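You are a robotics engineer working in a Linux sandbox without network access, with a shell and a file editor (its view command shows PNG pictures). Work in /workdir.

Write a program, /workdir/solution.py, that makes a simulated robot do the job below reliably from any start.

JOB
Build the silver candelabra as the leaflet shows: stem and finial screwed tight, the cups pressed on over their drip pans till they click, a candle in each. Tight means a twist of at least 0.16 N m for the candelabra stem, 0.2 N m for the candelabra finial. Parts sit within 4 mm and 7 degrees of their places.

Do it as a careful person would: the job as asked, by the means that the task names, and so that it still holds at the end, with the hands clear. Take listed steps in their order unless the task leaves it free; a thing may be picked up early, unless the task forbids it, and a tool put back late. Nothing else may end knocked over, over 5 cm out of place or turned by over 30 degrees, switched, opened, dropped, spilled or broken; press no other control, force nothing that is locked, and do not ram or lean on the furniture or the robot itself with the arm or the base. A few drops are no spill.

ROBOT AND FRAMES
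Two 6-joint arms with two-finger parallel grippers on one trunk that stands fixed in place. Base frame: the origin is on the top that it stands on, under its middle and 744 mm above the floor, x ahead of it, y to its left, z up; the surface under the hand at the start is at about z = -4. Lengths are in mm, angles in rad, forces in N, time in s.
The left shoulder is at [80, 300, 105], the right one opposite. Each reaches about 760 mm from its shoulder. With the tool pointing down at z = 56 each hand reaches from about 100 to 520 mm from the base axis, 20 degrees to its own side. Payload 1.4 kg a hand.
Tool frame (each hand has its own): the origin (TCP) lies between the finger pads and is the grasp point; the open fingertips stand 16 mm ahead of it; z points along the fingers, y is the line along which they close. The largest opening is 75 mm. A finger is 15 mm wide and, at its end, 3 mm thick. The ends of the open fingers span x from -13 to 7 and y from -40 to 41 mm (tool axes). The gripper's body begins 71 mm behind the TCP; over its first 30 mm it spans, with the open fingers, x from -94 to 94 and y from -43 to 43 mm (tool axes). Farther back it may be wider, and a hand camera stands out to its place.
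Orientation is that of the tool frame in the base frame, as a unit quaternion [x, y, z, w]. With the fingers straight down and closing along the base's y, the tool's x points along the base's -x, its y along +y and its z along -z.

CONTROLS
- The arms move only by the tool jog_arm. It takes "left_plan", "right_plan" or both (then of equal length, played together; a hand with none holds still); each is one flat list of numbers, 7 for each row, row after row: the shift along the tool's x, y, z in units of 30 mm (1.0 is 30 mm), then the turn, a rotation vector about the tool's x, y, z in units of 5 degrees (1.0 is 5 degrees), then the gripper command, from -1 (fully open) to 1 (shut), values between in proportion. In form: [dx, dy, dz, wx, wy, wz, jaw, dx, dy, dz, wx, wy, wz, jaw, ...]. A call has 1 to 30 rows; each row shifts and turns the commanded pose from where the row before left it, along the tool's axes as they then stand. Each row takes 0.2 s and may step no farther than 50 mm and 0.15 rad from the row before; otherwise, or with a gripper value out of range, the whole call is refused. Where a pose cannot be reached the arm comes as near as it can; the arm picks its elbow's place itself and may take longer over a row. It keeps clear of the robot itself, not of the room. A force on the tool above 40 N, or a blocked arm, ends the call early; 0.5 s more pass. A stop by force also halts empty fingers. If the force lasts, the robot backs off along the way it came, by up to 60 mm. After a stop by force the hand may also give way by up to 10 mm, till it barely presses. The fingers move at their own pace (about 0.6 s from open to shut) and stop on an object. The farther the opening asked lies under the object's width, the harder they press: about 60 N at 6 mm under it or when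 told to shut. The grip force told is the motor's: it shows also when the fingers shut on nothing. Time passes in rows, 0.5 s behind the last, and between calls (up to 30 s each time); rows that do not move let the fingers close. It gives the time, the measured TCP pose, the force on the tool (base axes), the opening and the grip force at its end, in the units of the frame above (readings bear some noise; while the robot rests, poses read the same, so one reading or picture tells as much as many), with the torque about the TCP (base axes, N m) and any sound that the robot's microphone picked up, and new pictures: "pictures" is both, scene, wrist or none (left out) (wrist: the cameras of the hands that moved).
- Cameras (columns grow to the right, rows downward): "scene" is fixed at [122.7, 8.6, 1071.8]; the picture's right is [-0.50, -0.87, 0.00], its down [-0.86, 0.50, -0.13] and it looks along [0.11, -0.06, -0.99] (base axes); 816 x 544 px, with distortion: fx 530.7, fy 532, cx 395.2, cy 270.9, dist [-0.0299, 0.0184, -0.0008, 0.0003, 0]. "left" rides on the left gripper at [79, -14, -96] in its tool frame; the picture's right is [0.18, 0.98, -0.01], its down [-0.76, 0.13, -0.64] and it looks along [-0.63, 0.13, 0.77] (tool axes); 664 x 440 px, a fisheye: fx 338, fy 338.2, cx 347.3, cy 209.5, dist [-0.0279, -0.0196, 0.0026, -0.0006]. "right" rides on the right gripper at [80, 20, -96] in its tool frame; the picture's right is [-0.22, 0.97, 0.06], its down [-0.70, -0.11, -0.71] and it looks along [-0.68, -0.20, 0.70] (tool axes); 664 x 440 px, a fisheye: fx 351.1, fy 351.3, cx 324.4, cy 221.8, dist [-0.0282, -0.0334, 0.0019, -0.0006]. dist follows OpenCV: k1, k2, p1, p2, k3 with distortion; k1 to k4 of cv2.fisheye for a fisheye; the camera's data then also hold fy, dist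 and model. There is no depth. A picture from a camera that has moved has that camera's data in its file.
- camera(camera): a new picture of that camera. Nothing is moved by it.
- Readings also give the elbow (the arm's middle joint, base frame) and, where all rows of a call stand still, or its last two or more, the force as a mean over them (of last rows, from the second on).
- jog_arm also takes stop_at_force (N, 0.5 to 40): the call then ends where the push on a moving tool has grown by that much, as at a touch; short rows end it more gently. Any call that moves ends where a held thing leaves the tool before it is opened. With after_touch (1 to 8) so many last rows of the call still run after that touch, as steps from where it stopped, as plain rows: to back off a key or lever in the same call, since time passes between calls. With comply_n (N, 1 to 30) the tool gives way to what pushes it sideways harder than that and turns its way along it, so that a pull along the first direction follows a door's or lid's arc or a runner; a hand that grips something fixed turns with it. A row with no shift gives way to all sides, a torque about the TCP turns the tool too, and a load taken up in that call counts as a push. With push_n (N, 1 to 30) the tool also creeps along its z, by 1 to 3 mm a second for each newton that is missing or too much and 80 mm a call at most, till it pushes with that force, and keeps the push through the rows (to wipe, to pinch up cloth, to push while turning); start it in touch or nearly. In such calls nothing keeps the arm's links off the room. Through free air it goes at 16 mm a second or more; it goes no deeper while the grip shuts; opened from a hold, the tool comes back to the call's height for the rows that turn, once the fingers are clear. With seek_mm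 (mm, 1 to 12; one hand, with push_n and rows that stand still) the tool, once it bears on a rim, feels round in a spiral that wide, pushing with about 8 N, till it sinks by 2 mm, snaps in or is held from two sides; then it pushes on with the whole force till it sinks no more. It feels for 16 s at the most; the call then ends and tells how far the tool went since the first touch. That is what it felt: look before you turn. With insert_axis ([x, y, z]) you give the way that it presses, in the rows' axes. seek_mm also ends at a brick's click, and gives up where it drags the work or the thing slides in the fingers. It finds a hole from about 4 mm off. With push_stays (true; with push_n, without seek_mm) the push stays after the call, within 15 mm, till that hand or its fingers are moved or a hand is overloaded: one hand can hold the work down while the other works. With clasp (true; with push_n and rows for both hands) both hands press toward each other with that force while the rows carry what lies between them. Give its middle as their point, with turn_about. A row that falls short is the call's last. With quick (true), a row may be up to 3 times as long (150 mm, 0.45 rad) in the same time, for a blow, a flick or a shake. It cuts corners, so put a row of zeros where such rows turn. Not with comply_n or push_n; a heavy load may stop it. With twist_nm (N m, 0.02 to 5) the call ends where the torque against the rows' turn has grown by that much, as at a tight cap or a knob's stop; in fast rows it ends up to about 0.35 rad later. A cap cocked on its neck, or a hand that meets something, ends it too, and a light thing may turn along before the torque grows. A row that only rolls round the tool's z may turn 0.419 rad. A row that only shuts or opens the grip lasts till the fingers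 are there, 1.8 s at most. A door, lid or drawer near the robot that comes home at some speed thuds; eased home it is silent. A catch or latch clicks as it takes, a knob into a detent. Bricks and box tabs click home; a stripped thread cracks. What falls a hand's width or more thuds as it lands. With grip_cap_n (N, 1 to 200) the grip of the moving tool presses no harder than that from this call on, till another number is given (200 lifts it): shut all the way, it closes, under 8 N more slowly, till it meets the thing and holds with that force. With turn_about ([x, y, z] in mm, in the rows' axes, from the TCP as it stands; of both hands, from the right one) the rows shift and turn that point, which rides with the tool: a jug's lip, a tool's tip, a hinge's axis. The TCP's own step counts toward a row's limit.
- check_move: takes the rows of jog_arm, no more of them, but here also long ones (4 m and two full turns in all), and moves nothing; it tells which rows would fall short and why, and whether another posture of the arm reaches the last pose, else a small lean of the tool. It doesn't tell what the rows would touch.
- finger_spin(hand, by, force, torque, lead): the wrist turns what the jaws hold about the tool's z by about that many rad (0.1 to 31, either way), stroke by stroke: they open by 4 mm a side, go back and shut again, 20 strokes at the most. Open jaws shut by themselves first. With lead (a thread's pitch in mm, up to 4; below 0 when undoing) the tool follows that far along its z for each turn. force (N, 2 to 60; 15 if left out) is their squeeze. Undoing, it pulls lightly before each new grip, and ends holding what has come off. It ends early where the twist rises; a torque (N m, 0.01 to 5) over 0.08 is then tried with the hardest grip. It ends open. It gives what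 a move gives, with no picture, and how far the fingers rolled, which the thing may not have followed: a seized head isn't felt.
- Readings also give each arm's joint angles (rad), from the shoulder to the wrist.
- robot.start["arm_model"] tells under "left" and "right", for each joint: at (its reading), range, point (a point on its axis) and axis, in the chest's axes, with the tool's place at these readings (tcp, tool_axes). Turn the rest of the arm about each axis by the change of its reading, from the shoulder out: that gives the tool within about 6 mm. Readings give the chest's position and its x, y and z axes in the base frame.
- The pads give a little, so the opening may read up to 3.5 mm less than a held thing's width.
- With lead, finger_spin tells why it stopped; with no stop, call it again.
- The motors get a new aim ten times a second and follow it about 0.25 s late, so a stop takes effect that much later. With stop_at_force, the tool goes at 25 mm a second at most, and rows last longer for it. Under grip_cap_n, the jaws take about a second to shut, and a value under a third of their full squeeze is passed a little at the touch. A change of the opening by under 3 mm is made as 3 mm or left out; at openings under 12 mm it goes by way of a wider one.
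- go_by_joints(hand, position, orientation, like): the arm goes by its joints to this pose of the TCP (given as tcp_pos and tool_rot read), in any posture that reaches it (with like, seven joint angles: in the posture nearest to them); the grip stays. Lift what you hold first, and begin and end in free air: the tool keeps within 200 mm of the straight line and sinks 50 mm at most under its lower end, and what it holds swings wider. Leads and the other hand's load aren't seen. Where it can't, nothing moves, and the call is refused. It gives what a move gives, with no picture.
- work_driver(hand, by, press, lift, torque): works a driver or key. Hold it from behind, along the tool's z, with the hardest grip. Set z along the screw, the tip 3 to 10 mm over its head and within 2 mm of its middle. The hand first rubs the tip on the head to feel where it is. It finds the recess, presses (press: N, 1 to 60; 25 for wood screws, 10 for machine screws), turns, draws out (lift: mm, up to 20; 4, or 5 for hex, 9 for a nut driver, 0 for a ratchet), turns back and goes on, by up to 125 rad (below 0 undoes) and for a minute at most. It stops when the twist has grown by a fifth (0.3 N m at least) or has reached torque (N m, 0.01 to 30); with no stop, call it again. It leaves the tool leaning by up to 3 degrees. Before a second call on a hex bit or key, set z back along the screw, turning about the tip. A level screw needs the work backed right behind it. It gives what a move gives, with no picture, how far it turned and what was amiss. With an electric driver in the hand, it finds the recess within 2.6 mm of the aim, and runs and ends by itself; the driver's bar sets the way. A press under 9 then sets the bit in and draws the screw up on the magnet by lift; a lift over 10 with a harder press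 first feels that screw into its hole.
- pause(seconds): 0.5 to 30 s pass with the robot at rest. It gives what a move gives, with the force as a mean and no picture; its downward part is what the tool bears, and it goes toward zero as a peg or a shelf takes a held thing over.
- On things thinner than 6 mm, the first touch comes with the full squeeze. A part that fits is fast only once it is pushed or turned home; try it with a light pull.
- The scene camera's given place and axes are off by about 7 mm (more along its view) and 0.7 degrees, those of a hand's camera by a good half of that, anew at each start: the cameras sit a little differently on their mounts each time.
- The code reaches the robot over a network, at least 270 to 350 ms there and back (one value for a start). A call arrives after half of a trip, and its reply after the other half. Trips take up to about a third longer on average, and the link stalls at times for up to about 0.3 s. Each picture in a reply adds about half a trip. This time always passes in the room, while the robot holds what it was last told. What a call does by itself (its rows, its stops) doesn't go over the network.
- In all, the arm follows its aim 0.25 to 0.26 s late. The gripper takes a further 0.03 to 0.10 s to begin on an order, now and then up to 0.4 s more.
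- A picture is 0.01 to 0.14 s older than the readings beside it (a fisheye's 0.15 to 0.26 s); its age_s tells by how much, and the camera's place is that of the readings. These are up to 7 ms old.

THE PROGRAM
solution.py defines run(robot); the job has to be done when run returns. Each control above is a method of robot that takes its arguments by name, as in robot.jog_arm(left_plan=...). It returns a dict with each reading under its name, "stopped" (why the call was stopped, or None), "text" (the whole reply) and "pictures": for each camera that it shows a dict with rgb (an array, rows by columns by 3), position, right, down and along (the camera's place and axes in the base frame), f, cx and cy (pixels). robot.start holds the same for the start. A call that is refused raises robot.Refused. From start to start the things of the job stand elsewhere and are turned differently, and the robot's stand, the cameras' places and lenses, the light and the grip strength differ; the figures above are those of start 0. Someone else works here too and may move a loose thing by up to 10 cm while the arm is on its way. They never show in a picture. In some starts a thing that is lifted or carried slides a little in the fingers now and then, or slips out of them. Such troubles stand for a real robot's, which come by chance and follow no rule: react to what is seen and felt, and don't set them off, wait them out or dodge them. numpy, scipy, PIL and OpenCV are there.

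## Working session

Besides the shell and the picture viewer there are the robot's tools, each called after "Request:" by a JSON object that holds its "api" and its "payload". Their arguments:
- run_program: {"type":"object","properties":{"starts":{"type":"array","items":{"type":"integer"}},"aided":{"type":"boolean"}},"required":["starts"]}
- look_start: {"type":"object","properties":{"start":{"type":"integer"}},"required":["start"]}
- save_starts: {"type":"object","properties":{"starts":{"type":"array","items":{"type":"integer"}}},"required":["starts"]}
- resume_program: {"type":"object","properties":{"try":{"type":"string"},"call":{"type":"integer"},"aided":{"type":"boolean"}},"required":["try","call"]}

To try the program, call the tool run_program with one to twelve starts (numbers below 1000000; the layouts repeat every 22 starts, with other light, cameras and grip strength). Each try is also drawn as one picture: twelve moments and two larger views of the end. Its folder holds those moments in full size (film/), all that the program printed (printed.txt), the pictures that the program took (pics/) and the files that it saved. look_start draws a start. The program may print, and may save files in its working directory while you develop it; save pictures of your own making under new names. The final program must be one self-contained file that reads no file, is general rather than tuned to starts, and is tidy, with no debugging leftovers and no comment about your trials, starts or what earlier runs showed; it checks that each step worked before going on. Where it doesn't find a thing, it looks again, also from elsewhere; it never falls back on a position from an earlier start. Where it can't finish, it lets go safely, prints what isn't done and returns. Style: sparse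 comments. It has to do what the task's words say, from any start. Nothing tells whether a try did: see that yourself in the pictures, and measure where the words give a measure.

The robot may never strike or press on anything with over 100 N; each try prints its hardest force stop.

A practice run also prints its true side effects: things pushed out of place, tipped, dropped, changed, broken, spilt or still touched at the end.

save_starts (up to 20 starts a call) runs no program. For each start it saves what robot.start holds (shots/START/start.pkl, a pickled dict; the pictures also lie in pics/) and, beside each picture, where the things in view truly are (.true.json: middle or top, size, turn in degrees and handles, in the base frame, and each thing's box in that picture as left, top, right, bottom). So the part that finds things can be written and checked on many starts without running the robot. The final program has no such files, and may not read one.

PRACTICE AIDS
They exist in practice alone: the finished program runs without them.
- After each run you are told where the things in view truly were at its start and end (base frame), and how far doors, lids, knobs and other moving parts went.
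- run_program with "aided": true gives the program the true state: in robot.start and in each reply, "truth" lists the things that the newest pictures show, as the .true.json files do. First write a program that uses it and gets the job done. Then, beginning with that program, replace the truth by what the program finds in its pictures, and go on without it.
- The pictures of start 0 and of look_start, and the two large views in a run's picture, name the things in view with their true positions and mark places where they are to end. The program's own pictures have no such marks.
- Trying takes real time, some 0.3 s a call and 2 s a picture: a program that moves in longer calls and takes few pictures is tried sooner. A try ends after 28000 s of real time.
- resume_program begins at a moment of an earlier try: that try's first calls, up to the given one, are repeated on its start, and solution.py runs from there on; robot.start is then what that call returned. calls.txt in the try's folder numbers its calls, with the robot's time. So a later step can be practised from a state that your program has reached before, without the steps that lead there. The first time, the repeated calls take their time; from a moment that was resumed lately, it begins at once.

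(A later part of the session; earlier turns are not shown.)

```bash
cd /workdir && cat src/50_room.py src/26_grasps.py
```

```text
# ---------------------------------------------------------------- keeping clear

def finger_points():
    points = []
    for z in (16, 11, 5, -2, -9, -16, -24, -33, -43, -54):
        edge = np.interp(-z, [-16, -5, 2, 15, 30, 40, 47], [-6, -13, -18, -32, -50, -70, -94])
        for x in np.linspace(edge, 7.5, int((7.5 - edge) / (9.5 - 0.2 * z)) + 2):
            points += [(x, 0, z), (x, min(8.6 - 0.35 * z, 26), z)]
    return np.array(points)


def beads(a, b, count, radius):
    return columns(np.linspace(a, b, count), [radius])


FINGER_POINTS = finger_points()
STAND = np.vstack([beads((60, y - 80, 30), (60, y + 80, 30), 5, 45) for y in (-300, 300)] + [(-20, 0, 60, 70)])
PARKED = np.array([-0.7, -0.35, 1.8, 0.95, np.pi / 2, 0])


def arm_balls(arm, q):
    """Centres and radii of balls that cover the arm, the hand and its camera."""
    camera = (88, 17 * arm.side, -106)
    by_link = ([beads((0, -16, z), (0, 16, z), 2, 31) for z in np.linspace(0, 264, 8)],
               [beads((50, 0, 55), (245, 0, 60), 6, 36)],
               [beads((50, 0, -74), (78, 0, -74), 2, 35), beads((40, 0, -25), (40, 0, -25), 1, 30)],
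               [beads((-44, 0, -95), (-44, 0, -175), 4, 32), beads(camera, camera, 1, 20),
                beads((0, 0, -110), camera, 5, 9)] + [beads((-84, y, -74), (-3, y, -74), 5, 12) for y in (-33, 0, 33)])
    by_link = [np.vstack(balls) for balls in by_link]
    return (np.concatenate([apply(T, balls[:, :3]) for T, balls in zip(arm.links(q), by_link)], -2),
            np.concatenate([balls[:, 3] for balls in by_link]))


def robot_in(view):
    """The robot's own bodies as they stood for that view."""
    arm, other = view.arm, view.arm.other
    balls, radii = arm_balls(arm, view.joints[0])
    return [*hand_bodies(view.pose @ inv(arm.mount), view.openings[0]), (Balls(balls[:14], radii[:14]), np.eye(4)),
            *hand_bodies(other.forward(view.joints[1]), view.openings[1]),
            (Balls(*arm_balls(other, view.joints[1])), np.eye(4))]


class Room:
    """The table, the parts on it, and all else as a map of heights."""
    CELL, CORNER, SIZE = 8.0, np.array([-120.0, -920.0]), (124, 214)

    def __init__(self, arms):
        self.arms, self.parts, self.fixtures, self.rng = arms, [], [Part("mast", np.eye(4))], np.random.default_rng(1)
        ahead = table_grid(self.CELL, 0)[..., 0]
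        self.set_map(0.0, np.where(ahead > 540, 300, 112) * (ahead > 60))

    def set_map(self, table, heights):
        self.table, self.heights = table, heights
        solid = (np.arange(48) + 0.5) * self.CELL < heights[..., None]
        solid[0, 0, 0] = True
        self.gap = np.float32(ndimage.distance_transform_edt(~solid) - 0.5 * ndimage.distance_transform_edt(solid)) * self.CELL

    @contextlib.contextmanager
    def imagining(self, parts):
        real, self.parts = self.parts, parts
        try:
            yield
        finally:
            self.parts = real

    def cells(self, P):
        at = ((P - [*self.CORNER, self.table]) / self.CELL).astype(int)
        return tuple(np.moveaxis(np.clip(at, 0, np.array(self.gap.shape) - 1), -1, 0))

    def distance(self, P, reach, parts):
        """Distance from points to the nearest thing; beyond their reach it may be too large."""
        d = np.minimum(self.gap[self.cells(P)], P[..., 2] - self.table)
        bottom = P[..., 2] - reach
        at = np.nonzero(bottom < max((p.top for p in parts), default=0))
        order = np.argsort(bottom[at])
        at = tuple(a[order] for a in at)
        X, bottom, reach, least = P[at], bottom[at], np.broadcast_to(reach, d.shape)[at], d[at]
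        for part in parts:
            offset = X[:np.searchsorted(bottom, part.top)] - part.centre
            near = np.nonzero(offset[:, 0] ** 2 + offset[:, 1] ** 2 < (part.breadth + reach[:len(offset)]) ** 2)[0]
            if len(near):
                least[near] = np.minimum(least[near], part.shape.distance((X[near] - part.pose[:3, 3]) @ part.pose[:3, :3]))
        d[at] = least
        return d

    def clearance(self, arm, Q, opening, parts=None, now=False):
        """Room around the arm in each posture, in units of what is needed; under 0 it touches.

        Unless it is for now, the hand is empty and the other arm parked."""
        parts = [p for p in self.parts if p is not arm.part] if parts is None else parts
        tool = arm.forward(Q)
        finger = FINGER_POINTS + np.broadcast_to(opening, len(Q))[:, None, None] * [0, 0.5, 0]
        balls, radii = arm_balls(arm, Q)
        points = [balls[:, 8:], apply(tool, finger), apply(tool, finger * [1, -1, 1])]
        need = [np.where(radii[8:] > 30, 10, 6), *[1 + 0.06 * norm(FINGER_POINTS - 16 * UP)] * 2]
        if now and arm.part is not None:
            points.append(apply(tool @ arm.hold, arm.part.shape.sparse[::3]))
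            need.append(np.full(points[-1].shape[1], 6))
        P, need, count = np.concatenate(points, 1), np.concatenate(need), len(radii) - 8
        size = np.r_[radii[8:], np.zeros(len(need) - count)]
        d = self.distance(P, size + 5 * need, parts + self.fixtures)
        other = arm.other
        coarse = np.r_[:count, count:len(need):9]
        postures = np.array([other.joints(), *other.next_postures] if now else [PARKED])
        theirs = arm_balls(other, postures)[0].reshape(-1, 3)
        for centres, radius, which in ((theirs, np.tile(radii, len(postures)) + 8, coarse),
                                       (balls[:, :14], radii[:14] + 8, coarse[14:]), (STAND[:, :3], STAND[:, 3], coarse[8:])):
            A, B = P[:, which], np.swapaxes(centres, -1, -2)
            squares = (A * A).sum(-1, keepdims=True) - 2 * A @ B + (B * B).sum(-2, keepdims=True)
            d[:, which] = np.minimum(d[:, which], (np.sqrt(np.abs(squares)) - radius).min(-1))
        return ((d - size) / need).min(1)

    def route(self, arm, goal, tried=0):
        """Corners of a joint path to the goal."""
        start, rng = arm.joints(), np.random.default_rng(tried)
        if play(goal) < 0:
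            raise Failed("the goal is out of reach")
        opening = max(arm.opening, arm.jaw)
        ends = self.clearance(arm, np.array([start, goal]), opening, now=True)

        def shortfall(corners):
            Q = np.vstack([np.linspace(a, b, int(np.abs((a - b) * [2, 2, 2, 1, 1, 1]).max() / 0.08) + 2)
                           for a, b in zip(corners, corners[1:])])
            wanted = np.minimum(ends[0] + 8 * norm(Q - start), ends[1] + 8 * norm(Q - goal)) - 0.5
            return np.max(np.minimum(wanted, 3) - self.clearance(arm, Q, opening, now=True))

        best = (shortfall([start, goal]) if not tried else np.inf, [start, goal])
        for attempt in range(150):
            if best[0] <= attempt / 100:
                break
            shares = np.array([[0.5]] if attempt % 2 else [[0.15], [0.85]])
            vias = start + shares * (goal - start)
            vias += min(1, 0.2 + attempt / 40) * (rng.normal(0, 0.35, vias.shape) + [0, -0.5, -0.15, 0, 0, 0])
            vias = np.clip(vias, np.maximum(LOW + 0.1, [-9, -0.6, 0.5, -9, -9, -9]), HIGH - 0.1)
            corners = [start, *vias, goal]
            if np.abs(arm.inverse(arm.forward(vias)) - vias).max() < 1e-3:
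                best = min(best, (shortfall(corners), corners), key=first)
        if best[0] > 2.7:
            raise Failed("there is no clear way")
        return np.array(best[1])

    def viewpoints(self, arm, focus, rate, near=165, far=340, now=True):
        """Clear postures whose camera has the focus in view, best first, and their costs."""
        count = 5000
        Q = self.rng.uniform([-0.8, 0.2, 1.5, -0.3, 0.6, -1.8], [0.8, 0.2, 1.5, 2.2, 2.54, 1.8], (count, 6))
        Q[:, 0] += arm.side * heading(focus - arm.base)
        R = (arm.forward(Q) @ arm.mount)[:, :3, :3]
        ray = unit(self.rng.uniform([-0.45, -0.42, 1], [0.45, -0.15, 1], (count, 3)))
        eyes = focus - (R @ ray[..., None])[..., 0] * self.rng.uniform(near, far, (count, 1))
        Q = arm.inverse(frame(R, eyes) @ inv(arm.mount))
        Q, eyes = Q[strain(Q) < 5], eyes[strain(Q) < 5]
        cost = rate(eyes) + strain(Q) + 0.1 * norm(Q - arm.joints())
        best = np.argsort(cost)[:300]
        Q, eyes, cost = Q[best], eyes[best], cost[best]
        room = self.clearance(arm, Q, arm.opening, now=now) if len(Q) else cost
        cost = cost + 0.3 * np.maximum(5 - room, 0)
        best = np.argsort(np.where(room > 2.9, cost, np.inf))[:(room > 2.9).sum()]
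        return Q[best], eyes[best], cost[best]


# ---------------------------------------------------------------- choosing holds

BACK, HOPELESS = frame(p=(0, 0, -45)), 40
HAND_PROFILE = np.array([(7.5, 16), (-6, 16), (-94, -47), (-76, -180), (105, -95)])


def strain(q, margin=0.0):
    """The cost of postures near the joints' ends or stretched out."""
    stretched = np.maximum(0.62 - q[..., 2], 0) / 0.2 + np.maximum(np.abs(q[..., 4] - np.pi / 2) - 0.9, 0) / 0.3
    cramped = np.maximum(0.25 + margin - play(q), 0) / (0.25 - margin)
    return np.where(play(q) > 0.04, cramped ** 2 + stretched ** 2, np.inf)


def crowding(clearance):
    return np.maximum(2.5 - clearance, 0) ** 2 / 3 + 8 * np.maximum(0.3 - clearance, 0)


def hold_costs(room, arm, part, pose, lift, wanted=slice(None), holds=None, roughly=False, margin=0.0):
    """What it costs this arm to have the part at that pose in each grasp, and to come and go."""
    grasps = GRASPS[part.kind]
    holds, opening = (grasps.poses[wanted], grasps.opening[wanted]) if holds is None else (holds, np.array([arm.opening + 12]))
    tool = pose @ holds
    lowest = tool[..., 2, 3] + (tool[..., 2, ::2] @ HAND_PROFILE.T).min(-1) - np.abs(tool[..., 2, 1]) * opening[:, None] / 2
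    at = (tool[..., 2, 2] < 0.2) & (lowest > room.table - 3)
    Q, cost = np.zeros((3, *at.shape, 6)), np.full(at.shape, np.inf)
    Q[:, at] = arm.inverse(np.stack([tool[at], tool[at] @ BACK, shifted(tool[at], lift)]))
    cost[at] = strain(Q[:, at], margin).max(0) + (tool[at][:, 2, 1] / 0.4) ** 2 * (0.6 < tilt(pose) < 2.5)
    if roughly:
        return cost + crowding(lowest - room.table)
    others = [p for p in room.parts if p is not part and norm(p.centre - pose[:3, 3]) < 450]
    for q, parts in ((Q[0], others + [Part(part.kind, pose)]), (Q[1], others), (Q[2], others)):
        places = np.argwhere(cost < HOPELESS)
        for start in range(0, len(places), 100):
            at = tuple(places[start:start + 100].T)
            cost[at] += crowding(room.clearance(arm, q[at], opening[at[0]], parts))
    return np.where(cost < HOPELESS, cost, np.inf)


def lift_for(part):
    """How far a part goes straight up before it is free."""
    return 35 if tilt(part.pose) < 0.5 and (part.kind in ("arm", "candle") or part.centre[2] > 70) else 14
WEIGHT = {"foot": 20, "stem": 3.6, "hub": 1.3, "finial": 1.6, "arm": 0.8, "pan": 0.4, "cup": 0.7, "candle": 0.25}
BALANCE = {"stem": (0, 0, 45), "finial": (0, 0, 31), "arm": (42, 0, 10)}


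class Part:
    def __init__(self, kind, pose, shape=None):
        self.kind, self.shape, self.weight = kind, shape or SHAPES[kind], WEIGHT.get(kind)
        self.pose, self.balance = pose, np.array(BALANCE.get(kind, self.shape.centre), float)
        self.seat, self.placed, self.fast, self.merit, self.examined = None, kind == "foot", False, 0.0, False

    @property
    def pose(self):
        return self.body[1]

    @pose.setter
    def pose(self, pose):
        self.body, self.centre, skin = (self.shape, pose), apply(pose, self.shape.centre), apply(pose, self.shape.sparse)
        self.top, self.breadth = skin[:, 2].max() + 3, norm((skin - self.centre)[:, :2]).max() + 3


# ---------------------------------------------------------------- ways to take hold

def across(lean, sink=None):
    """The tool gripping a rod that runs up the z axis, leaning so many degrees from straight above.

    The fingertips pass the rod's middle by sink mm."""
    R = about(1, lean * DEG) @ FLIP
    if sink is None:
        return frame(R) @ frame(p=(1, 0, -7))
    corner = R @ np.array([[7.5, 0, 16], [-6, 0, 16]]).T
    side = np.sign(lean)
    return frame(R, (-side * (sink + (side * corner[0]).min()), 0, -(R @ [0, 0, 16 - sink])[2]))


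class Grasps:
    """Tool poses in the part's frame, by kind of hold and by the part's symmetry.

    Makeshift holds serve only to get a part out of a tight spot."""

    def __init__(self, holds, makeshift, turns, force=200, spare=9):
        poses, self.width, self.cost = (np.array(a) for a in zip(*holds, *makeshift))
        self.poses = frame(about(2, np.arange(turns) * 2 * np.pi / turns)) @ poses[:, None]
        self.proper, self.force = np.arange(len(poses)) < len(holds), force
        self.opening = np.minimum(self.width + 2 * np.where(self.proper, spare, 5), 75)


def round_holds(height, width, leans, sink=None):
    return [(shifted(across(s * lean, sink if lean > 48 else None), height * UP), width, (lean / 60) ** 2)
            for lean in leans for s in (-1, 1)]


def pinches(*spots, sinks=(3.5, 7)):
    """Holds by the fingertips from all round. A spot is a middle, the turn of the closing line, a width and a cost."""
    return [(frame(R @ about(1, spin * DEG), middle) @ frame(p=(0, 0, sink - 16)), width, cost + 3 / sink)
            for middle, R, width, cost in spots for spin in range(0, 360, 9) for sink in sinks]


def waists(*spots):
    return pinches(*[(height * UP, np.eye(3), width, cost) for height, width, cost in spots])


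def arm_holds():
    holds = []
    for x, z, slope, cost in ((30, 9.9, -52, 0), (37, 1.3, -51, 0.1), (49, -7, -17, 0.4), (55.8, -9, 0, 0.6),
                              (62, -6.6, 22, 0.8)):
        station = frame(about(1, (90 - slope) * DEG), (x, 0, z))
        for roll, lean, sink in itertools.product((0, 45, 78, 90, 102, 135), (60, 75, 90, 105, 120), (3.5, 5.5)):
            for half, s in itertools.product((0, 180), (-1, 1)):
                pose = station @ frame(about(2, (roll + half) * DEG)) @ across(s * lean, sink)
                holds.append((pose, 7.2, cost + 0.4 * (5.5 - sink) + 0.3 * abs(lean - 90) / 30))
    return holds


def arm_pinches():
    stations = ((0, -11, 0), (14, 22.3, 100), (34, 5, 141), (56, -9, 90), (ARM_SPAN, 9, 0), (ARM_SPAN, 33, 0))
    return pinches(*[((x, 0, z), about(1, slope * DEG) @ about(2, s * roll * DEG), 7.2, 1) for x, z, slope in stations
                     for roll in (10, 40, 65, 90, 115, 140, 170) for s in (-1, 1)], sinks=(3,))


def end_to_end(length):
    return [(frame(about(0, s * np.pi / 2), length / 2 * UP) @ frame(p=-7 * UP), length, 2) for s in (-1, 1)]


LEANS = (20, 30, 40, 53, 57, 61, 66, 72, 80, 90)
GRASPS = {
    "stem": Grasps(round_holds(45, 28.4, LEANS, 11), waists((40, 28.4, 0.2), (50, 28.4, 0.2), (59, 28.4, 2), (72, 24, 3), (20, 29, 3)), 24),
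    "hub": Grasps(round_holds(13, 55.6, (5, 15, 25, 35, 45)),
                  waists((14, 55.6, 0)) + pinches(((21, 0, 13), np.eye(3), 14.8, 1)), 4),
    "finial": Grasps(round_holds(40, 26, LEANS, 10), waists((39, 26, 0), (7, 22, 1.5)), 24),
    "arm": Grasps(arm_holds(), arm_pinches(), 1, spare=6),
    "pan": Grasps(round_holds(8.5, 52, (5, 12, 19, 26, 33, 40)), waists((8.5, 52, 0)), 24, force=25),
    "cup": Grasps(round_holds(29, 27, LEANS, 10), waists((26, 27, 0)) + end_to_end(38), 24),
    "candle": Grasps(round_holds(62, 20, LEANS, 7), waists((30, 20, 0.3), (55, 20, 0), (76, 20, 0.3)), 24, force=15),
}
```

```bash
cd /workdir && cat src/25_parts.py src/30_fit.py dev/hook.py dev/xr.py dev/build.sh
```

```text
def hub_outline():
    quarter = np.vstack([[[28, -7.4], [28, 7.4]], arc(14.2, 31.4, 58.6, 4)])
    turns = [about(2, k * np.pi / 2)[:2, :2].T for k in range(4)]
    holes = [square(3.9, SOCKET_RADIUS)[::-1] @ t for t in turns]
    return [np.vstack([quarter @ t for t in turns]), arc(7, 345, 0, 24), *holes]


def pegs(xs, y, top):
    return [lathe([(0, 8), (3.5, 8), (3.5, top), (0, top)], x, y, 4) for x in xs]


SOCKET_RADIUS, ARM_SPAN = 20.5, 75.0
SHAPES = {
    "foot": Shape(lathe([(0, 0), (69.5, 0), (69, 6.9), (64, 10), (57.5, 15.1), (34.5, 20.2), (21, 29), (17, 34),
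                         (3.5, 34), (3.5, 46.5), (2.5, 47.5), (0, 47.5)], step=2)),
    "stem": Shape(lathe([(3.8, 12), (3.8, 0), (16, 0), (16, 14), (10.3, 22), (14.2, 34), (14.2, 56), (9, 70.8),
                         (12.4, 79), (12.4, 85), (6.6, 85), (6.6, 103.7), (3.5, 103.7), (3.5, 117.5), (2.5, 118.5),
                         (0, 118.5)])),
    "hub": Shape(prism(hub_outline(), 0, 22)),
    "finial": Shape(lathe([(3.8, 12), (3.8, 0), (11.1, 0), (11.1, 13.7), (7.3, 20), (13.2, 33), (13.2, 45.7),
                           (4.2, 56.2), (5.3, 62.4), (0, 68.5)])),
    "arm": Shape(prism([square(3.5)], -19.8, 1), prism([square(5.7)], 0, 6.1),
                 tube([(0, 4), (3, 16.6), (11, 22.8), (22, 20.8), (30.6, 9.2), (42.2, -5), (55.8, -9.1),
                       (68.4, -4.1), (ARM_SPAN, 5.6), (ARM_SPAN, 15)], 3.6),
                 lathe([(0, 12.7), (3.6, 12.7), (10.9, 20.4), (10.9, 23.5), (3.6, 23.5), (3.6, 38.7), (3, 39.7),
                        (0, 39.7)], ARM_SPAN)),
    "pan": Shape(lathe([(4.2, 2.3), (4.2, 0), (10, 0), (26, 5.3), (26, 11.4), (24.7, 11.4), (24.7, 5.7), (10, 2.3),
                        (4.2, 2.3), (4.2, 2.2)])),
    "cup": Shape(lathe([(0, 0), (9.4, 0), (9.3, 3.6), (8.1, 6.6), (8.4, 11), (13.5, 17.2), (13.5, 35.1), (14.1, 38),
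                        (11.4, 38), (10.5, 36), (10.5, 20), (0, 20)])),
    "candle": Shape(lathe([(0, 0), (10, 0), (10, 82), (2.5, 94), (0.8, 94), (0.8, 102), (0, 102)])),
    "pan tray": Shape(slab(324, -114, 114, 0, 8), slab(274, -93, -59, 8, 26), *pegs((-120, -40, 40, 120), 0, 16)),
    "arm tray": Shape(slab(324, -114, 114, 0, 8), slab(260, 30, 39, 8, 18), slab(260, 79, 99, 8, 28),
                      *pegs((-112, 112), -70, 16)),
    "plate": Shape(slab(84, -114, 114, 0, 22)),
    "mast": Shape(lathe([(0, 0), (57, 0), (57, 20), (30, 40), (30, 500), (0, 500)], step=8)),
}


# ---------------------------------------------------------------- fitting shapes to pictures

def edge_profiles(view, P, T, reach):
    """How much of an edge there is at each step across the projected model edges."""
    uv = view.project(P)
    tangent = view.project(P + 0.5 * T) - uv
    length = norm(tangent) * norm(P - view.eye) / (0.5 * view.f[0])
    n = unit(tangent)[:, ::-1] * [1, -1]
    t = np.arange(-reach, reach + 0.01, 0.5)
    at = (uv[:, None] + n[:, None] * t[:, None]).astype(np.float32)
    S = cv2.remap(view.tensor(), at[..., 0], at[..., 1], cv2.INTER_LINEAR)
    aligned = S[..., 1] * (n[:, :1] ** 2 - n[:, 1:] ** 2) + S[..., 2] * 2 * n[:, :1] * n[:, 1:]
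    g = cv2.GaussianBlur(np.sqrt(np.maximum(S[..., 0] + aligned, 0) / 2), (5, 1), 1.0)
    before, after = np.roll(g, 1, 1), np.roll(g, -1, 1)
    peak = (g > before) & (g >= after)
    peak[:, :2] = peak[:, -2:] = False
    i, j = np.nonzero(peak)
    top, a, b = g[i, j], before[i, j], after[i, j]
    place = 2 * (j + (a - b) / (2 * (a + b - 2 * top)))
    strength = np.clip(aligned[i, j] / (S[i, j, 0] + 1e-9), 0, 1) ** 3 * top ** 1.5 / (top ** 1.5 + 1)
    peaks = np.zeros((len(P), 2 * len(t) - 1), np.float32)
    peaks[i, np.round(place).astype(int)] = strength
    return peaks, n, length, S[:, len(t) // 2, 3] > 0.5


def spread(peaks, sigma):
    """Each peak widened to a bell of that many pixels."""
    out = peaks.copy()
    for k in range(1, min(int(10 * sigma) + 1, peaks.shape[1])):
        bell = peaks * np.float32(np.exp(-0.5 * (k / 4 / sigma) ** 2))
        np.maximum(out[:, k:], bell[:, :-k], out=out[:, k:])
        np.maximum(out[:, :-k], bell[:, k:], out=out[:, :-k])
    return out


def visible_edges(view, bodies, others=(), thin=1):
    """Edges of the (shape, pose) bodies that the view can see."""
    found = []
    for k, (shape, pose) in enumerate(bodies):
        P, T, w = shape.edges(apply(inv(pose), view.eye), thin)
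        P, T = apply(pose, P), T @ pose[:3, :3].T
        for m, (other, where) in enumerate([*bodies, *others]):
            if m != k:
                back = inv(where)
                free = ~other.hides(apply(back, P), apply(back, view.eye), -0.35 if m < len(bodies) else 1.0)
                P, T, w = P[free], T[free], w[free]
        found.append((P, T, w))
    return [np.concatenate(a) for a in zip(*found)]


def displaced(pose, d, centre):
    return shifted(turned(pose, rotation(d[3:]), centre), d[:3])


def freedom(shift, turn, axes=np.eye(3)):
    """Likely errors of a pose: mm along and degrees about the axes."""
    sigma = np.r_[np.broadcast_to(shift, 3), np.broadcast_to(turn, 3) * DEG]
    return (np.kron(np.eye(2), axes) * sigma)[:, sigma > 0]


def fit(views, group, pose, free, others=(), centre=None, stages=(2.0, 1.2, 0.8, 0.7), thin=1):
    """Fits a rigid group of (shape, offset) to the views. Returns the pose and a score of 0 to 1."""
    if isinstance(group, Shape):
        group = [(group, np.eye(4))]
    if centre is None:
        centre = np.mean([apply(offset, shape.centre) for shape, offset in group], axis=0)
    rng, size = np.random.default_rng(0), free.shape[1]
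    x, score = np.zeros(size), 0.0
    for stage, sigma in enumerate(stages):
        now = displaced(pose, free @ x, apply(pose, centre))
        reach, spacing = (24, 10, 6)[min(stage, 2)] if size else 4, thin * (2 if sigma > 1 else 1)
        tables, rates, weights = [], [], []
        for view in views:
            bodies = [(shape, now @ offset) for shape, offset in group]
            P, T, w = visible_edges(view, bodies, [*others, *view.clutter], spacing)
            if not len(P):
                continue
            peaks, n, length, seen = edge_profiles(view, P, T, reach)
            grad = np.stack([((view.project(P + e / 2) - view.project(P - e / 2)) * n).sum(1) for e in np.eye(3)], 1)
            tables.append(peaks[seen])
            rates.append((np.c_[grad, np.cross(P - apply(now, centre), grad)] @ free)[seen])
            weights.append((w * np.minimum(length, 1))[seen])
        if sum(map(len, weights)) < 8:
            return pose, 0.0
        table, J, w = spread(np.vstack(tables), sigma), np.vstack(rates), np.concatenate(weights)
        w, J = np.float32(w / max(w.sum(), 60 / spacing)), np.float32(4 * J.T)
        starts = np.arange(len(w), dtype=np.int32) * table.shape[1]

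        def support(steps):
            at = np.clip(steps.astype(np.float32) @ J + (4 * reach + 0.5), 0, 8 * reach).astype(np.int32)
            return table.ravel()[at + starts] @ w

        # An annealed swarm, whose steps move the edges by about the same amount in all directions.
        swarm = np.zeros((1, size))
        stiffness = (J * w) @ J.T / 16
        for pixels in np.geomspace(reach / 4, sigma / 10, 9) if size else ():
            shake = np.linalg.cholesky(np.linalg.inv(stiffness / pixels ** 2 + np.eye(size) * reach / 4 / pixels))
            trial = swarm[rng.integers(len(swarm), size=500)] + rng.standard_normal((500, size)) @ shake.T
            trial = np.vstack([swarm, trial])
            swarm = trial[np.argsort(0.003 * ((trial + x) ** 2).sum(1) - support(trial))[:25]]
        x, score = x + swarm[0], float(support(swarm[:1])[0])
    return displaced(pose, free @ x, apply(pose, centre)), score


def evidence(views, group, pose, others=()):
    return fit(views, group, pose, np.zeros((6, 0)), others, stages=(0.8,))[1]


import pickle,time,os,sys,traceback,zlib,resource
np.set_printoptions(precision=1,suppress=True,linewidth=200)
def overlay(v,bodies,n=330,others=()):
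    P,T,w=visible_edges(v,bodies,[*others,*v.clutter]);A=np.vstack([apply(p,s.sparse) for s,p in bodies]);P0=(A.min(0)+A.max(0))/2
    z=unit(P0-v.eye);x=unit(np.cross(v.pose[:3,1],z));y=np.cross(z,x);Dd=norm(P0-v.eye)
    pr=lambda Q:np.c_[Q@x,Q@y]*(Dd/(Q@z))[:,None]
    half=np.abs(pr(A-v.eye)).max()*1.15
    g=np.linspace(-half,half,n);uv=v.project(P0+g[None,:,None]*x+g[:,None,None]*y).astype(np.float32)
    im=cv2.remap(np.ascontiguousarray(v.rgb[...,::-1]),uv[...,0],uv[...,1],cv2.INTER_CUBIC)
    for a,b in zip((pr(P-v.eye)/half+1)/2*(n-1),w): cv2.circle(im,tuple(np.round(a*8).astype(int).tolist()),5,(0,0,255) if b==1 else (0,200,0),-1,cv2.LINE_AA,3)
    return im
class Spy:
    n=0;t0=time.time();truth=[];now=0;busy=0;fails=0
    def __init__(s,robot): s.r=robot;s.start=dict(robot.start);s.Refused=robot.Refused
    def __getattr__(s,name):
        def f(**k):
            t=time.time()
            try: r=getattr(s.r,name)(**k)
            except s.Refused as e: note('!! refused',name,str(e)[:140]);raise
            Spy.n+=1;Spy.busy+=time.time()-t;Spy.now=r.get('time',Spy.now)
            if r.get('pictures'): Spy.truth=r.get('truth') or []
            ex={a:b for a,b in r.items() if not a.startswith(('left_','right_','chest')) and a not in('text','time','pictures','truth','taken','arm_model') and 'joints allow' not in a and b}
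            if ex: note('!!',str(ex)[:160])
            return r
        return f
def note(*a):
    with open('log.txt','a') as f: __import__('builtins').print('%d t%.0f'%(Spy.n,Spy.now),*a,file=f)
def print(*a): Spy.fails+=1;note('## PRINT',*a,*([f.name for f in traceback.extract_tb(a[0].__traceback__) if len(f.name)>1] if isinstance(a[0],Exception) else []))
NAME={'foot':'foot','stem':'a stem','hub':'hub','finial':'finial','arm':'a arm','pan':'drip pan','cup':' cup','candle':'red candle'}
def say(kind,near):
    T=[t for t in Spy.truth if NAME[kind] in t['name']]
    if T: t=min(T,key=lambda t:norm(t['centre']-near));note('   T',t['name'],t['centre'],'yaw',t['yaw'],'tilt',t['tilt'],'d',t['centre']-near)
def state(a,tag=''): note(a.name[0],tag,a.pose()[:3,3],'lag',(a.aim-a.reading)/DEG,'F',a.force,(a.torque*100).round().astype(int),'o',a.opening)
_fit=fit
def fit(views,group,pose,free,others=(),*a,**k):
    T,s=_fit(views,group,pose,free,others,*a,**k);by=sys._getframe(1).f_code.co_name
    if by not in('merit','fit_trays','evidence'):
        g=[(group,np.eye(4))] if isinstance(group,Shape) else group;nm=[n for n in SHAPES if SHAPES[n] is g[-1][0]][0] if isinstance(group,Shape) else 'host%d'%len(g)
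        c=a[0] if a else apply(g[-1][1],g[-1][0].centre);note('  ',by,''.join(v.arm.name[0] for v in views),nm,'%.2f'%s,apply(T,c)-apply(pose,c),rotvec(T[:3,:3]@pose[:3,:3].T)/DEG)
        for v in views: cv2.imwrite('f%04d_%s_%s.jpg'%(v.n,by,nm),overlay(v,[(sh,T@o) for sh,o in g],others=others))
    return T,s
def wrapm(cls,name,before=None,after=None):
    f=getattr(cls,name)
    def g(*a,**k):
        if before: before(*a,**k)
        r=f(*a,**k)
        if after: after(r,*a,**k)
        return r
    setattr(cls,name,g)
def _looked(v,self,arm):
    v.n=Spy.n
    pickle.dump(dict(pic=dict(arm.reply['pictures'][arm.name],rgb=cv2.imencode('.png',v.rgb[...,::-1])[1]),tool=arm.pose(),mount=arm.mount,opening=arm.opening,hold=arm.hold,held=arm.part and arm.part.kind,arm=arm.name,q=arm.joints(),offset=arm.offset,q2=arm.other.joints(),o2=arm.other.opening,truth=Spy.truth,parts=[(p.kind,p.pose,p.placed) for p in self.room.parts]),open('v%04d.pkl'%Spy.n,'wb'))
wrapm(Eyes,'look',after=_looked)
def save(B,pending=None):
    class P(pickle.Pickler):
        def persistent_id(s,o):
            if isinstance(o,Spy): return 'robot',
            if isinstance(o,type) and globals().get(o.__name__) is o: return 'class',o.__name__
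            if isinstance(o,Shape): return next((('shape',n) for n in SHAPES if SHAPES[n] is o),('mat',(o.box[1]-2).tolist()))
            if isinstance(o,dict) and 'pictures' in o: return 'reply',{k:v for k,v in o.items() if k!='pictures'}
            if isinstance(o,np.ndarray) and o.nbytes>2e5:
                n='a%08x.npz'%zlib.crc32(o.tobytes())
                if not os.path.exists(n): np.savez_compressed(n,o)
                return 'array',n
    P(open('s%04d.pkl'%Spy.n,'wb')).dump((B,pending))
def restore(robot,path):
    class U(pickle.Unpickler):
        def persistent_load(s,p):
            k=p[0]
            return robot if k=='robot' else globals()[p[1]] if k=='class' else SHAPES[p[1]] if k=='shape' else p[1] if k=='reply' else np.load(os.path.dirname(path)+'/'+p[1])['arr_0'] if k=='array' else Shape(slab(2*p[1][0],-p[1][1],p[1][1],0,6))
    B,pending=U(open(path,'rb')).load();B.grudges={k:np.zeros((2,len(g.cost))) for k,g in GRASPS.items()}
    return B,pending
_send=Arm.send
def send(self,aims,rest=2,**o):
    try: _send(self,aims,rest,**o)
    finally:
        with open('sends.pkl','ab') as f: pickle.dump(dict(n=Spy.n,t=Spy.now,h=self.name,aim=self.aim,read=self.reading,q=self.joints(),F=self.force,M=self.torque,o=self.opening,jaw=self.jaw,g=self.reply[self.name+'_grasp_force'],rows=len(aims),rest=rest,held=self.part and self.part.kind,by=sys._getframe(2).f_code.co_name),f)
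Arm.send=send
_settle=Arm.settle
def settle(self):
    a=self.reading;_settle(self);d=(self.reading-a)/DEG
    if np.abs(d).max()>2.5: note('settle moved',d,'lag',(self.aim-self.reading)/DEG)
Arm.settle=settle
def report(self,arm,seat,t):
    if arm.part is None: return state(arm,t)
    p=arm.pose()@arm.hold;note('  ',t,seat.miss(p),'tilt',rotvec(seat.pose[:3,:3].T@p[:3,:3])/DEG,'F',arm.force)
Fitter.report=report
def _carry(s,part,picks,place,costs):
    t=picks+costs[...,None];a,k,j=np.unravel_index(t.argmin(),t.shape);G=GRASPS[part.kind];seat=isinstance(place,Seat)
    note('# carry',part.kind,part.centre.round(),'lr'[a],k,'%.1f %.1f'%(picks[a,k,j],costs[a,k]),'seat' if seat else 'table',(place.pose if seat else place)[:3,3].round(),'lean %.0f'%(180-tilt(G.poses[k,0])/DEG))
wrapm(Builder,'carry',_carry)
wrapm(Builder,'next_kind',save)
wrapm(Hands,'pick',after=lambda r,s,arm,part,g:(note('   picked',arm.width),say(part.kind,part.centre)))
wrapm(Fitter,'insert',lambda s,arm,seat:(save(s,('insert',arm,seat)),note('   insert')))
wrapm(Fitter,'gauge',after=lambda r,s,arm,*a:say(arm.part.kind,arm.part.centre))
wrapm(Fitter,'check_seat',lambda s,part,seat,v:say(part.kind,apply(seat.pose,part.shape.centre)),lambda r,s,part,seat,v:note('# seated',part.kind,seat.miss(part.pose),'%.1f'%(tilt(inv(seat.pose)@part.pose)/DEG),part.fast))
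wrapm(Builder,'recover',lambda s,t:note('# recover'))
wrapm(Eyes,'examine',lambda s,p:note('# examine',p.kind,p.centre,'%.2f'%p.merit))
wrapm(Eyes,'peek',after=lambda r,s,p,*a:note('   peek',p,[v.n for v in r]))
wrapm(Chart,'search',after=lambda r,s,*a:note('   search',*['%s%s%.1f'%(p.kind[:3],p.centre[:2].round().astype(int),p.merit) for p in r[0] if len(r[0])<6],'|',*['%s%s%.1f'%(p.kind[:3],p.centre[:2].round().astype(int),p.merit) for p in r[1]][:5]))
wrapm(Eyes,'explore',after=lambda r,s:note('# explored',{k:v for k,v in s.missing().items() if v},'table %.1f'%s.room.table))
RESUME=STOP=None
_run=run
def run(robot):
    robot=Spy(robot)
    if STOP: wrapm(Builder,'next_kind',after=lambda r,s:STOP(r,s) and (_ for _ in ()).throw(SystemExit))
    if RESUME:
        B,pending=restore(robot,'/workdir/runs/'+RESUME);Spy.n=int(RESUME[-8:-4]);Builder.explore=lambda s:None;Builder.__init__=lambda s,r:s.__dict__.update(B.__dict__);_nk=Builder.next_kind
        def nk(s): Builder.next_kind=_nk;getattr(s,pending[0])(*pending[1:]);return s.next_kind()
        if pending: Builder.next_kind=nk
    try: _run(robot)
    except SystemExit: pass
    except Exception: note('## CRASH',traceback.format_exc()[-900:])
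    note('# end real %.0f busy %.0f cpu %.0f mem %d'%(time.time()-Spy.t0,Spy.busy,time.process_time(),resource.getrusage(0).ru_maxrss/1000))
STOP=lambda k,B:Spy.fails>=5 or Spy.now>3300
cd /workdir; cat src/*.py dev/hook.py $(for f in $@; do echo dev/$f.py; done) > solution.py; python3 -c "import runpy;runpy.run_path('solution.py')"
```

```bash
cd /workdir && cat dev/lib.py dev/ed.py && cat src/28_view.py | head -120 && ls dev runs
```

```text
import sys,pickle,time,glob,os
for f in sorted(glob.glob('/workdir/src/*.py')): exec(compile(open(f).read(),f,'exec'))
np.set_printoptions(precision=2,suppress=True,linewidth=170)
_h=open('/workdir/dev/hook.py').read();exec(_h[_h.index('def overlay'):_h.index('class Spy')])
def paste(rows,out='/tmp/m.png'):
    R=[np.hstack([np.pad(i,((0,max(j.shape[0] for j in r)-i.shape[0]),(0,0),(0,0))) for i in r]) for r in rows if r]
    cv2.imwrite(out,np.vstack([np.pad(i,((0,0),(0,max(j.shape[1] for j in R)-i.shape[1]),(0,0))) for i in R]))
def sends(run):
    o=[];f=open(sorted(glob.glob(f'/workdir/runs/{run}*/sends.pkl'))[0],'rb')
    while f.peek(1): o.append(pickle.load(f))
    return o
def loadview(path):
    d=pickle.load(open(path,'rb'));p=dict(d['pic']);p['rgb']=cv2.imdecode(p['rgb'],1)[...,::-1];v=View(p);v.d=d
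    if d.get('tool') is not None:
        v.pose=d['tool']@d['mount'];v.clutter=hand_bodies(d['tool'],d['opening'])
        if 'q2' in d:
            o=Chain([h for h in SIDE if h!=d['arm']][0]);v.clutter+=hand_bodies(o.forward(d['q2']),d['o2'])+[(Balls(*arm_balls(o,d['q2'])),np.eye(4))]
    return v
def V(run,n): return loadview(glob.glob('/workdir/runs/%03d*/v%04d.pkl'%(run,n))[0])
def survey(s):
    S=pickle.load(open(f'/workdir/shots/{s}/start.pkl','rb'))
    class Rb: start=S
    H=Hands(Rb());Vs=[];T={}
    for f in sorted(glob.glob(f'/workdir/runs/02[34]_start{s}/v*.pkl')):
        v=loadview(f);v.arm=[a for a in H.arms if a.name==v.d['arm']][0];v.joints=[v.d['q'],v.d['q2']];v.openings=[v.d['opening'],v.d['o2']];Vs.append(v)
        v.clutter=robot_in(v)
        for t in v.d['truth']: T[(t['name'],tuple(np.round(np.array(t['centre'])/1)))]=t
    return H,Vs,list(T.values())
def calibrated(s):
    H,Vs,T=survey(s);z,P,A=pickle.load(open(f'/workdir/dev/cal/{s}.pkl','rb'));H.room.table=z
    for v,p in zip(Vs,P): v.pose=p
    for a,d in zip(H.arms,A): a.offset,a.flex,a.mount,a.root=d
    for v in Vs: v.joints=[v.joints[0]+v.arm.offset,v.joints[1]+v.arm.other.offset];v.clutter=robot_in(v)
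    return H,Vs,T
NAME={'foot':'candelabra foot','stem':'candelabra stem','hub':'candelabra hub','finial':'candelabra finial','arm':'candelabra arm','pan':'drip pan','cup':'candle cup','candle':'red candle'}
DEBUG=[]
exec(_h[_h.index('def restore'):_h.index('_send=Arm.send')])
def CP(run,start,n): return restore(None,glob.glob('/workdir/runs/%03d_start%d*/s%04d.pkl'%(run,start,n))[0])
def edit(p,*pairs):
    import glob
    p=glob.glob('/workdir/src/%s*'%p)[0] if '/' not in p else '/workdir/'+p;s=open(p).read()
    for a,b in zip(pairs[::2],pairs[1::2]):
        if isinstance(a,tuple): i=s.index(a[0]);j=s.index(a[1],i) if a[1] else len(s);s=s[:i]+b+s[j:]
        else: assert a in s,(p,a);s=s.replace(a,b)
    open(p,'w').write(s)


# ---------------------------------------------------------------- pictures

class Block:
    """A convex solid that can stand in the way of a camera."""

    def __init__(self, corners):
        self.corners = np.array(corners, float)
        self.planes = ConvexHull(self.corners).equations

    def hides(self, P, eye, slack):
        a, b = (X @ self.planes[:, :3].T + self.planes[:, 3] - slack for X in (P, eye))
        t = a / (a - b + 1e-9)
        return np.where(a > b, t, 0).max(1, initial=0) < np.where(a < b, t, 1).min(1, initial=1)


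class Balls:
    def __init__(self, centres, radii):
        self.centres, self.radii = centres, radii

    def hides(self, P, eye, slack):
        C, length = self.centres - eye, norm(P - eye)[:, None]
        ahead = (P - eye) / length @ C.T
        t = np.clip(ahead, 0, length)
        return ((C * C).sum(1) - 2 * t * ahead + t * t < (self.radii + slack) ** 2).any(1)


FINGER_CORNERS = np.array([(x, y, z) for z, far, thick in ((16, -6, 3), (-50, -80, 28), (-66, -80, 28))
                           for x in (far, 7.5) for y in (0, thick)])
FINGERS = {side: Block(FINGER_CORNERS * [1, side, 1]) for side in (-1, 1)}
PALM = Block(list(itertools.product((-94, 12), (-62, 62), (-60, -110))))


def hand_bodies(tool, opening):
    return [(FINGERS[s], tool @ frame(p=(0, s * opening / 2, 0))) for s in (-1, 1)] + [(PALM, tool)]


def concealed(P, eye, bodies, slack=1.0):
    return np.any([np.zeros(len(P), bool)] + [s.hides(apply(inv(T), P), apply(inv(T), eye), slack) for s, T in bodies], 0)


class View:
    """A picture of a hand's camera."""

    def __init__(self, picture):
        self.rgb = np.asarray(picture["rgb"])
        self.f = np.array([picture["f"], picture.get("fy", picture["f"])])
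        self.middle = np.array([picture["cx"], picture["cy"]])
        self.k = np.array(picture["dist"], float)
        u, _, v = np.linalg.svd(np.array([picture["right"], picture["down"], picture["along"]]).T)
        self.pose = frame(u @ v, picture["position"])
        self.clutter, self.edges, self.mask = [], None, None
        circle, bright = np.zeros(self.rgb.shape[:2], np.uint8), cv2.blur(self.rgb.max(-1), (5, 5)) > 12
        cv2.fillConvexPoly(circle, cv2.convexHull(cv2.findNonZero(bright.astype(np.uint8))), 1)
        self.valid = cv2.erode(circle, np.ones((9, 9)), borderValue=0)

    @property
    def eye(self):
        return self.pose[:3, 3]

    def local(self, P):
        return (P - self.eye) @ self.pose[:3, :3]

    def pixels(self, X):
        r = np.hypot(X[..., 0], X[..., 1]) + 1e-9
        t = np.minimum(np.arctan2(r, X[..., 2]), 1.35)
        gain = t * np.polyval([*self.k[::-1], 1], t * t) / r
        return X[..., :2] * gain[..., None] * self.f + self.middle

    def project(self, P):
        return self.pixels(self.local(P))

    def usable(self):
        """The mask of what the picture shows of the room, without the robot."""
        if self.mask is None:
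            rows, cols = self.rgb.shape[:2]
            off = (np.stack(np.meshgrid(np.arange(1.5, cols, 4), np.arange(1.5, rows, 4)), -1) - self.middle) / self.f
            t = np.linspace(0, 1.35, 60)
            t = np.interp(norm(off), t * np.polyval([*self.k[::-1], 1], t * t), t)[..., None]
            rays = np.dstack([unit(off) * np.sin(t), np.cos(t)]).reshape(-1, 3)
            clear = ~concealed(apply(self.pose, 900 * rays), self.eye, self.clutter, 3).reshape(off.shape[:2])
            self.mask = cv2.resize(clear.astype(np.uint8), (cols, rows), interpolation=cv2.INTER_NEAREST) & self.valid
        return self.mask

    def around(self, point, radius):
        """The part of the picture that shows a ball, with the robot masked out."""
        uv = self.project(point + radius * np.array(list(itertools.product((-0.8, 0.8), repeat=3))))
        size = np.array(self.rgb.shape[1::-1])
        low, high = np.clip(uv.min(0), 0, size - 9).astype(int), np.clip(uv.max(0), 9, size).astype(int)
        cut, crop = np.s_[low[1]:high[1], low[0]:high[0]], copy.copy(self)
        crop.rgb, crop.valid, crop.middle = self.rgb[cut], self.usable()[cut], self.middle - low
        crop.clutter, crop.edges, crop.mask = [], None, crop.valid
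        return crop

    def tensor(self):
        """Gradient tensor of brightness and colour: energy, two oriented parts, validity."""
        if self.edges is None:
            L = np.log(self.rgb.astype(np.float32) + 25)
            colour = np.dstack([5 * (L[..., 0] - L[..., 1]), 2.5 * (L[..., 2] - L[..., 1])])
            C = np.dstack([blur(L.mean(-1), 0.6), blur(colour, 1.0)]) / (0.04 * 32)
            gx, gy = cv2.Scharr(C, cv2.CV_32F, 1, 0), cv2.Scharr(C, cv2.CV_32F, 0, 1)
            xx, yy, xy = (gx * gx).sum(-1), (gy * gy).sum(-1), (gx * gy).sum(-1)
            self.edges = np.dstack([xx + yy, xx - yy, 2 * xy, np.ones_like(xx)]) * self.valid[..., None]
        return self.edges


def blur(image, sigma):
    return cv2.GaussianBlur(image, (0, 0), sigma)


def sample(image, uv):
    return cv2.remap(image, uv.astype(np.float32), None, cv2.INTER_LINEAR)
dev:
P0.pkl
V0.pkl
armfit.py
ba.py
ba2.py
base.py
build.sh
cal
cal.py
cam.py
dry.py
e1.py
e2.py
e3.py
e4.py
e5.py
e6.py
e7.py
e8.py
e9.py
ed.py
en.py
ex.sh
grid.py
h.py
hd.py
hook.py
kin.py
kk.py
lag.py
lg.sh
lib.py
mock.py
mont.py
mv.py
ol.py
p0.py
ring.py
sc.py
sfm.py
shapefit.py
sv.py
sv2.py
t1.py
t10.py
t11.py
t12.py
t13.py
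t14.py
t1s.py
t2.py
t3.py
t4.py
t5.py
t6.py
t7.py
t8.py
t9.py
tr.py
wl.py
x0.py
x1.py
x2.py
x3.py
x4.py
xd.py
xr.py
xs.py

runs:
003_start0
004_start0
004_start4
005_start0
006_start0
007_start0
008_start0
009_start0
010_start0
011_start0
012_start0
013_start0
013_start7
014_start7
015_start0
016_start0
017_start0
018_start0
019_start0
020_start0
021_start0
022_start0
023_start0
023_start1
023_start10
023_start11
023_start2
023_start3
023_start4
023_start5
023_start6
023_start7
023_start8
023_start9
024_start12
024_start13
024_start14
024_start15
024_start16
024_start17
024_start18
024_start19
024_start20
024_start21
025_start0
025_start15
025_start8
026_start0
026_start1
027_start0
027_start11
027_start14
027_start15
027_start2
027_start3
028_start0
dry
```

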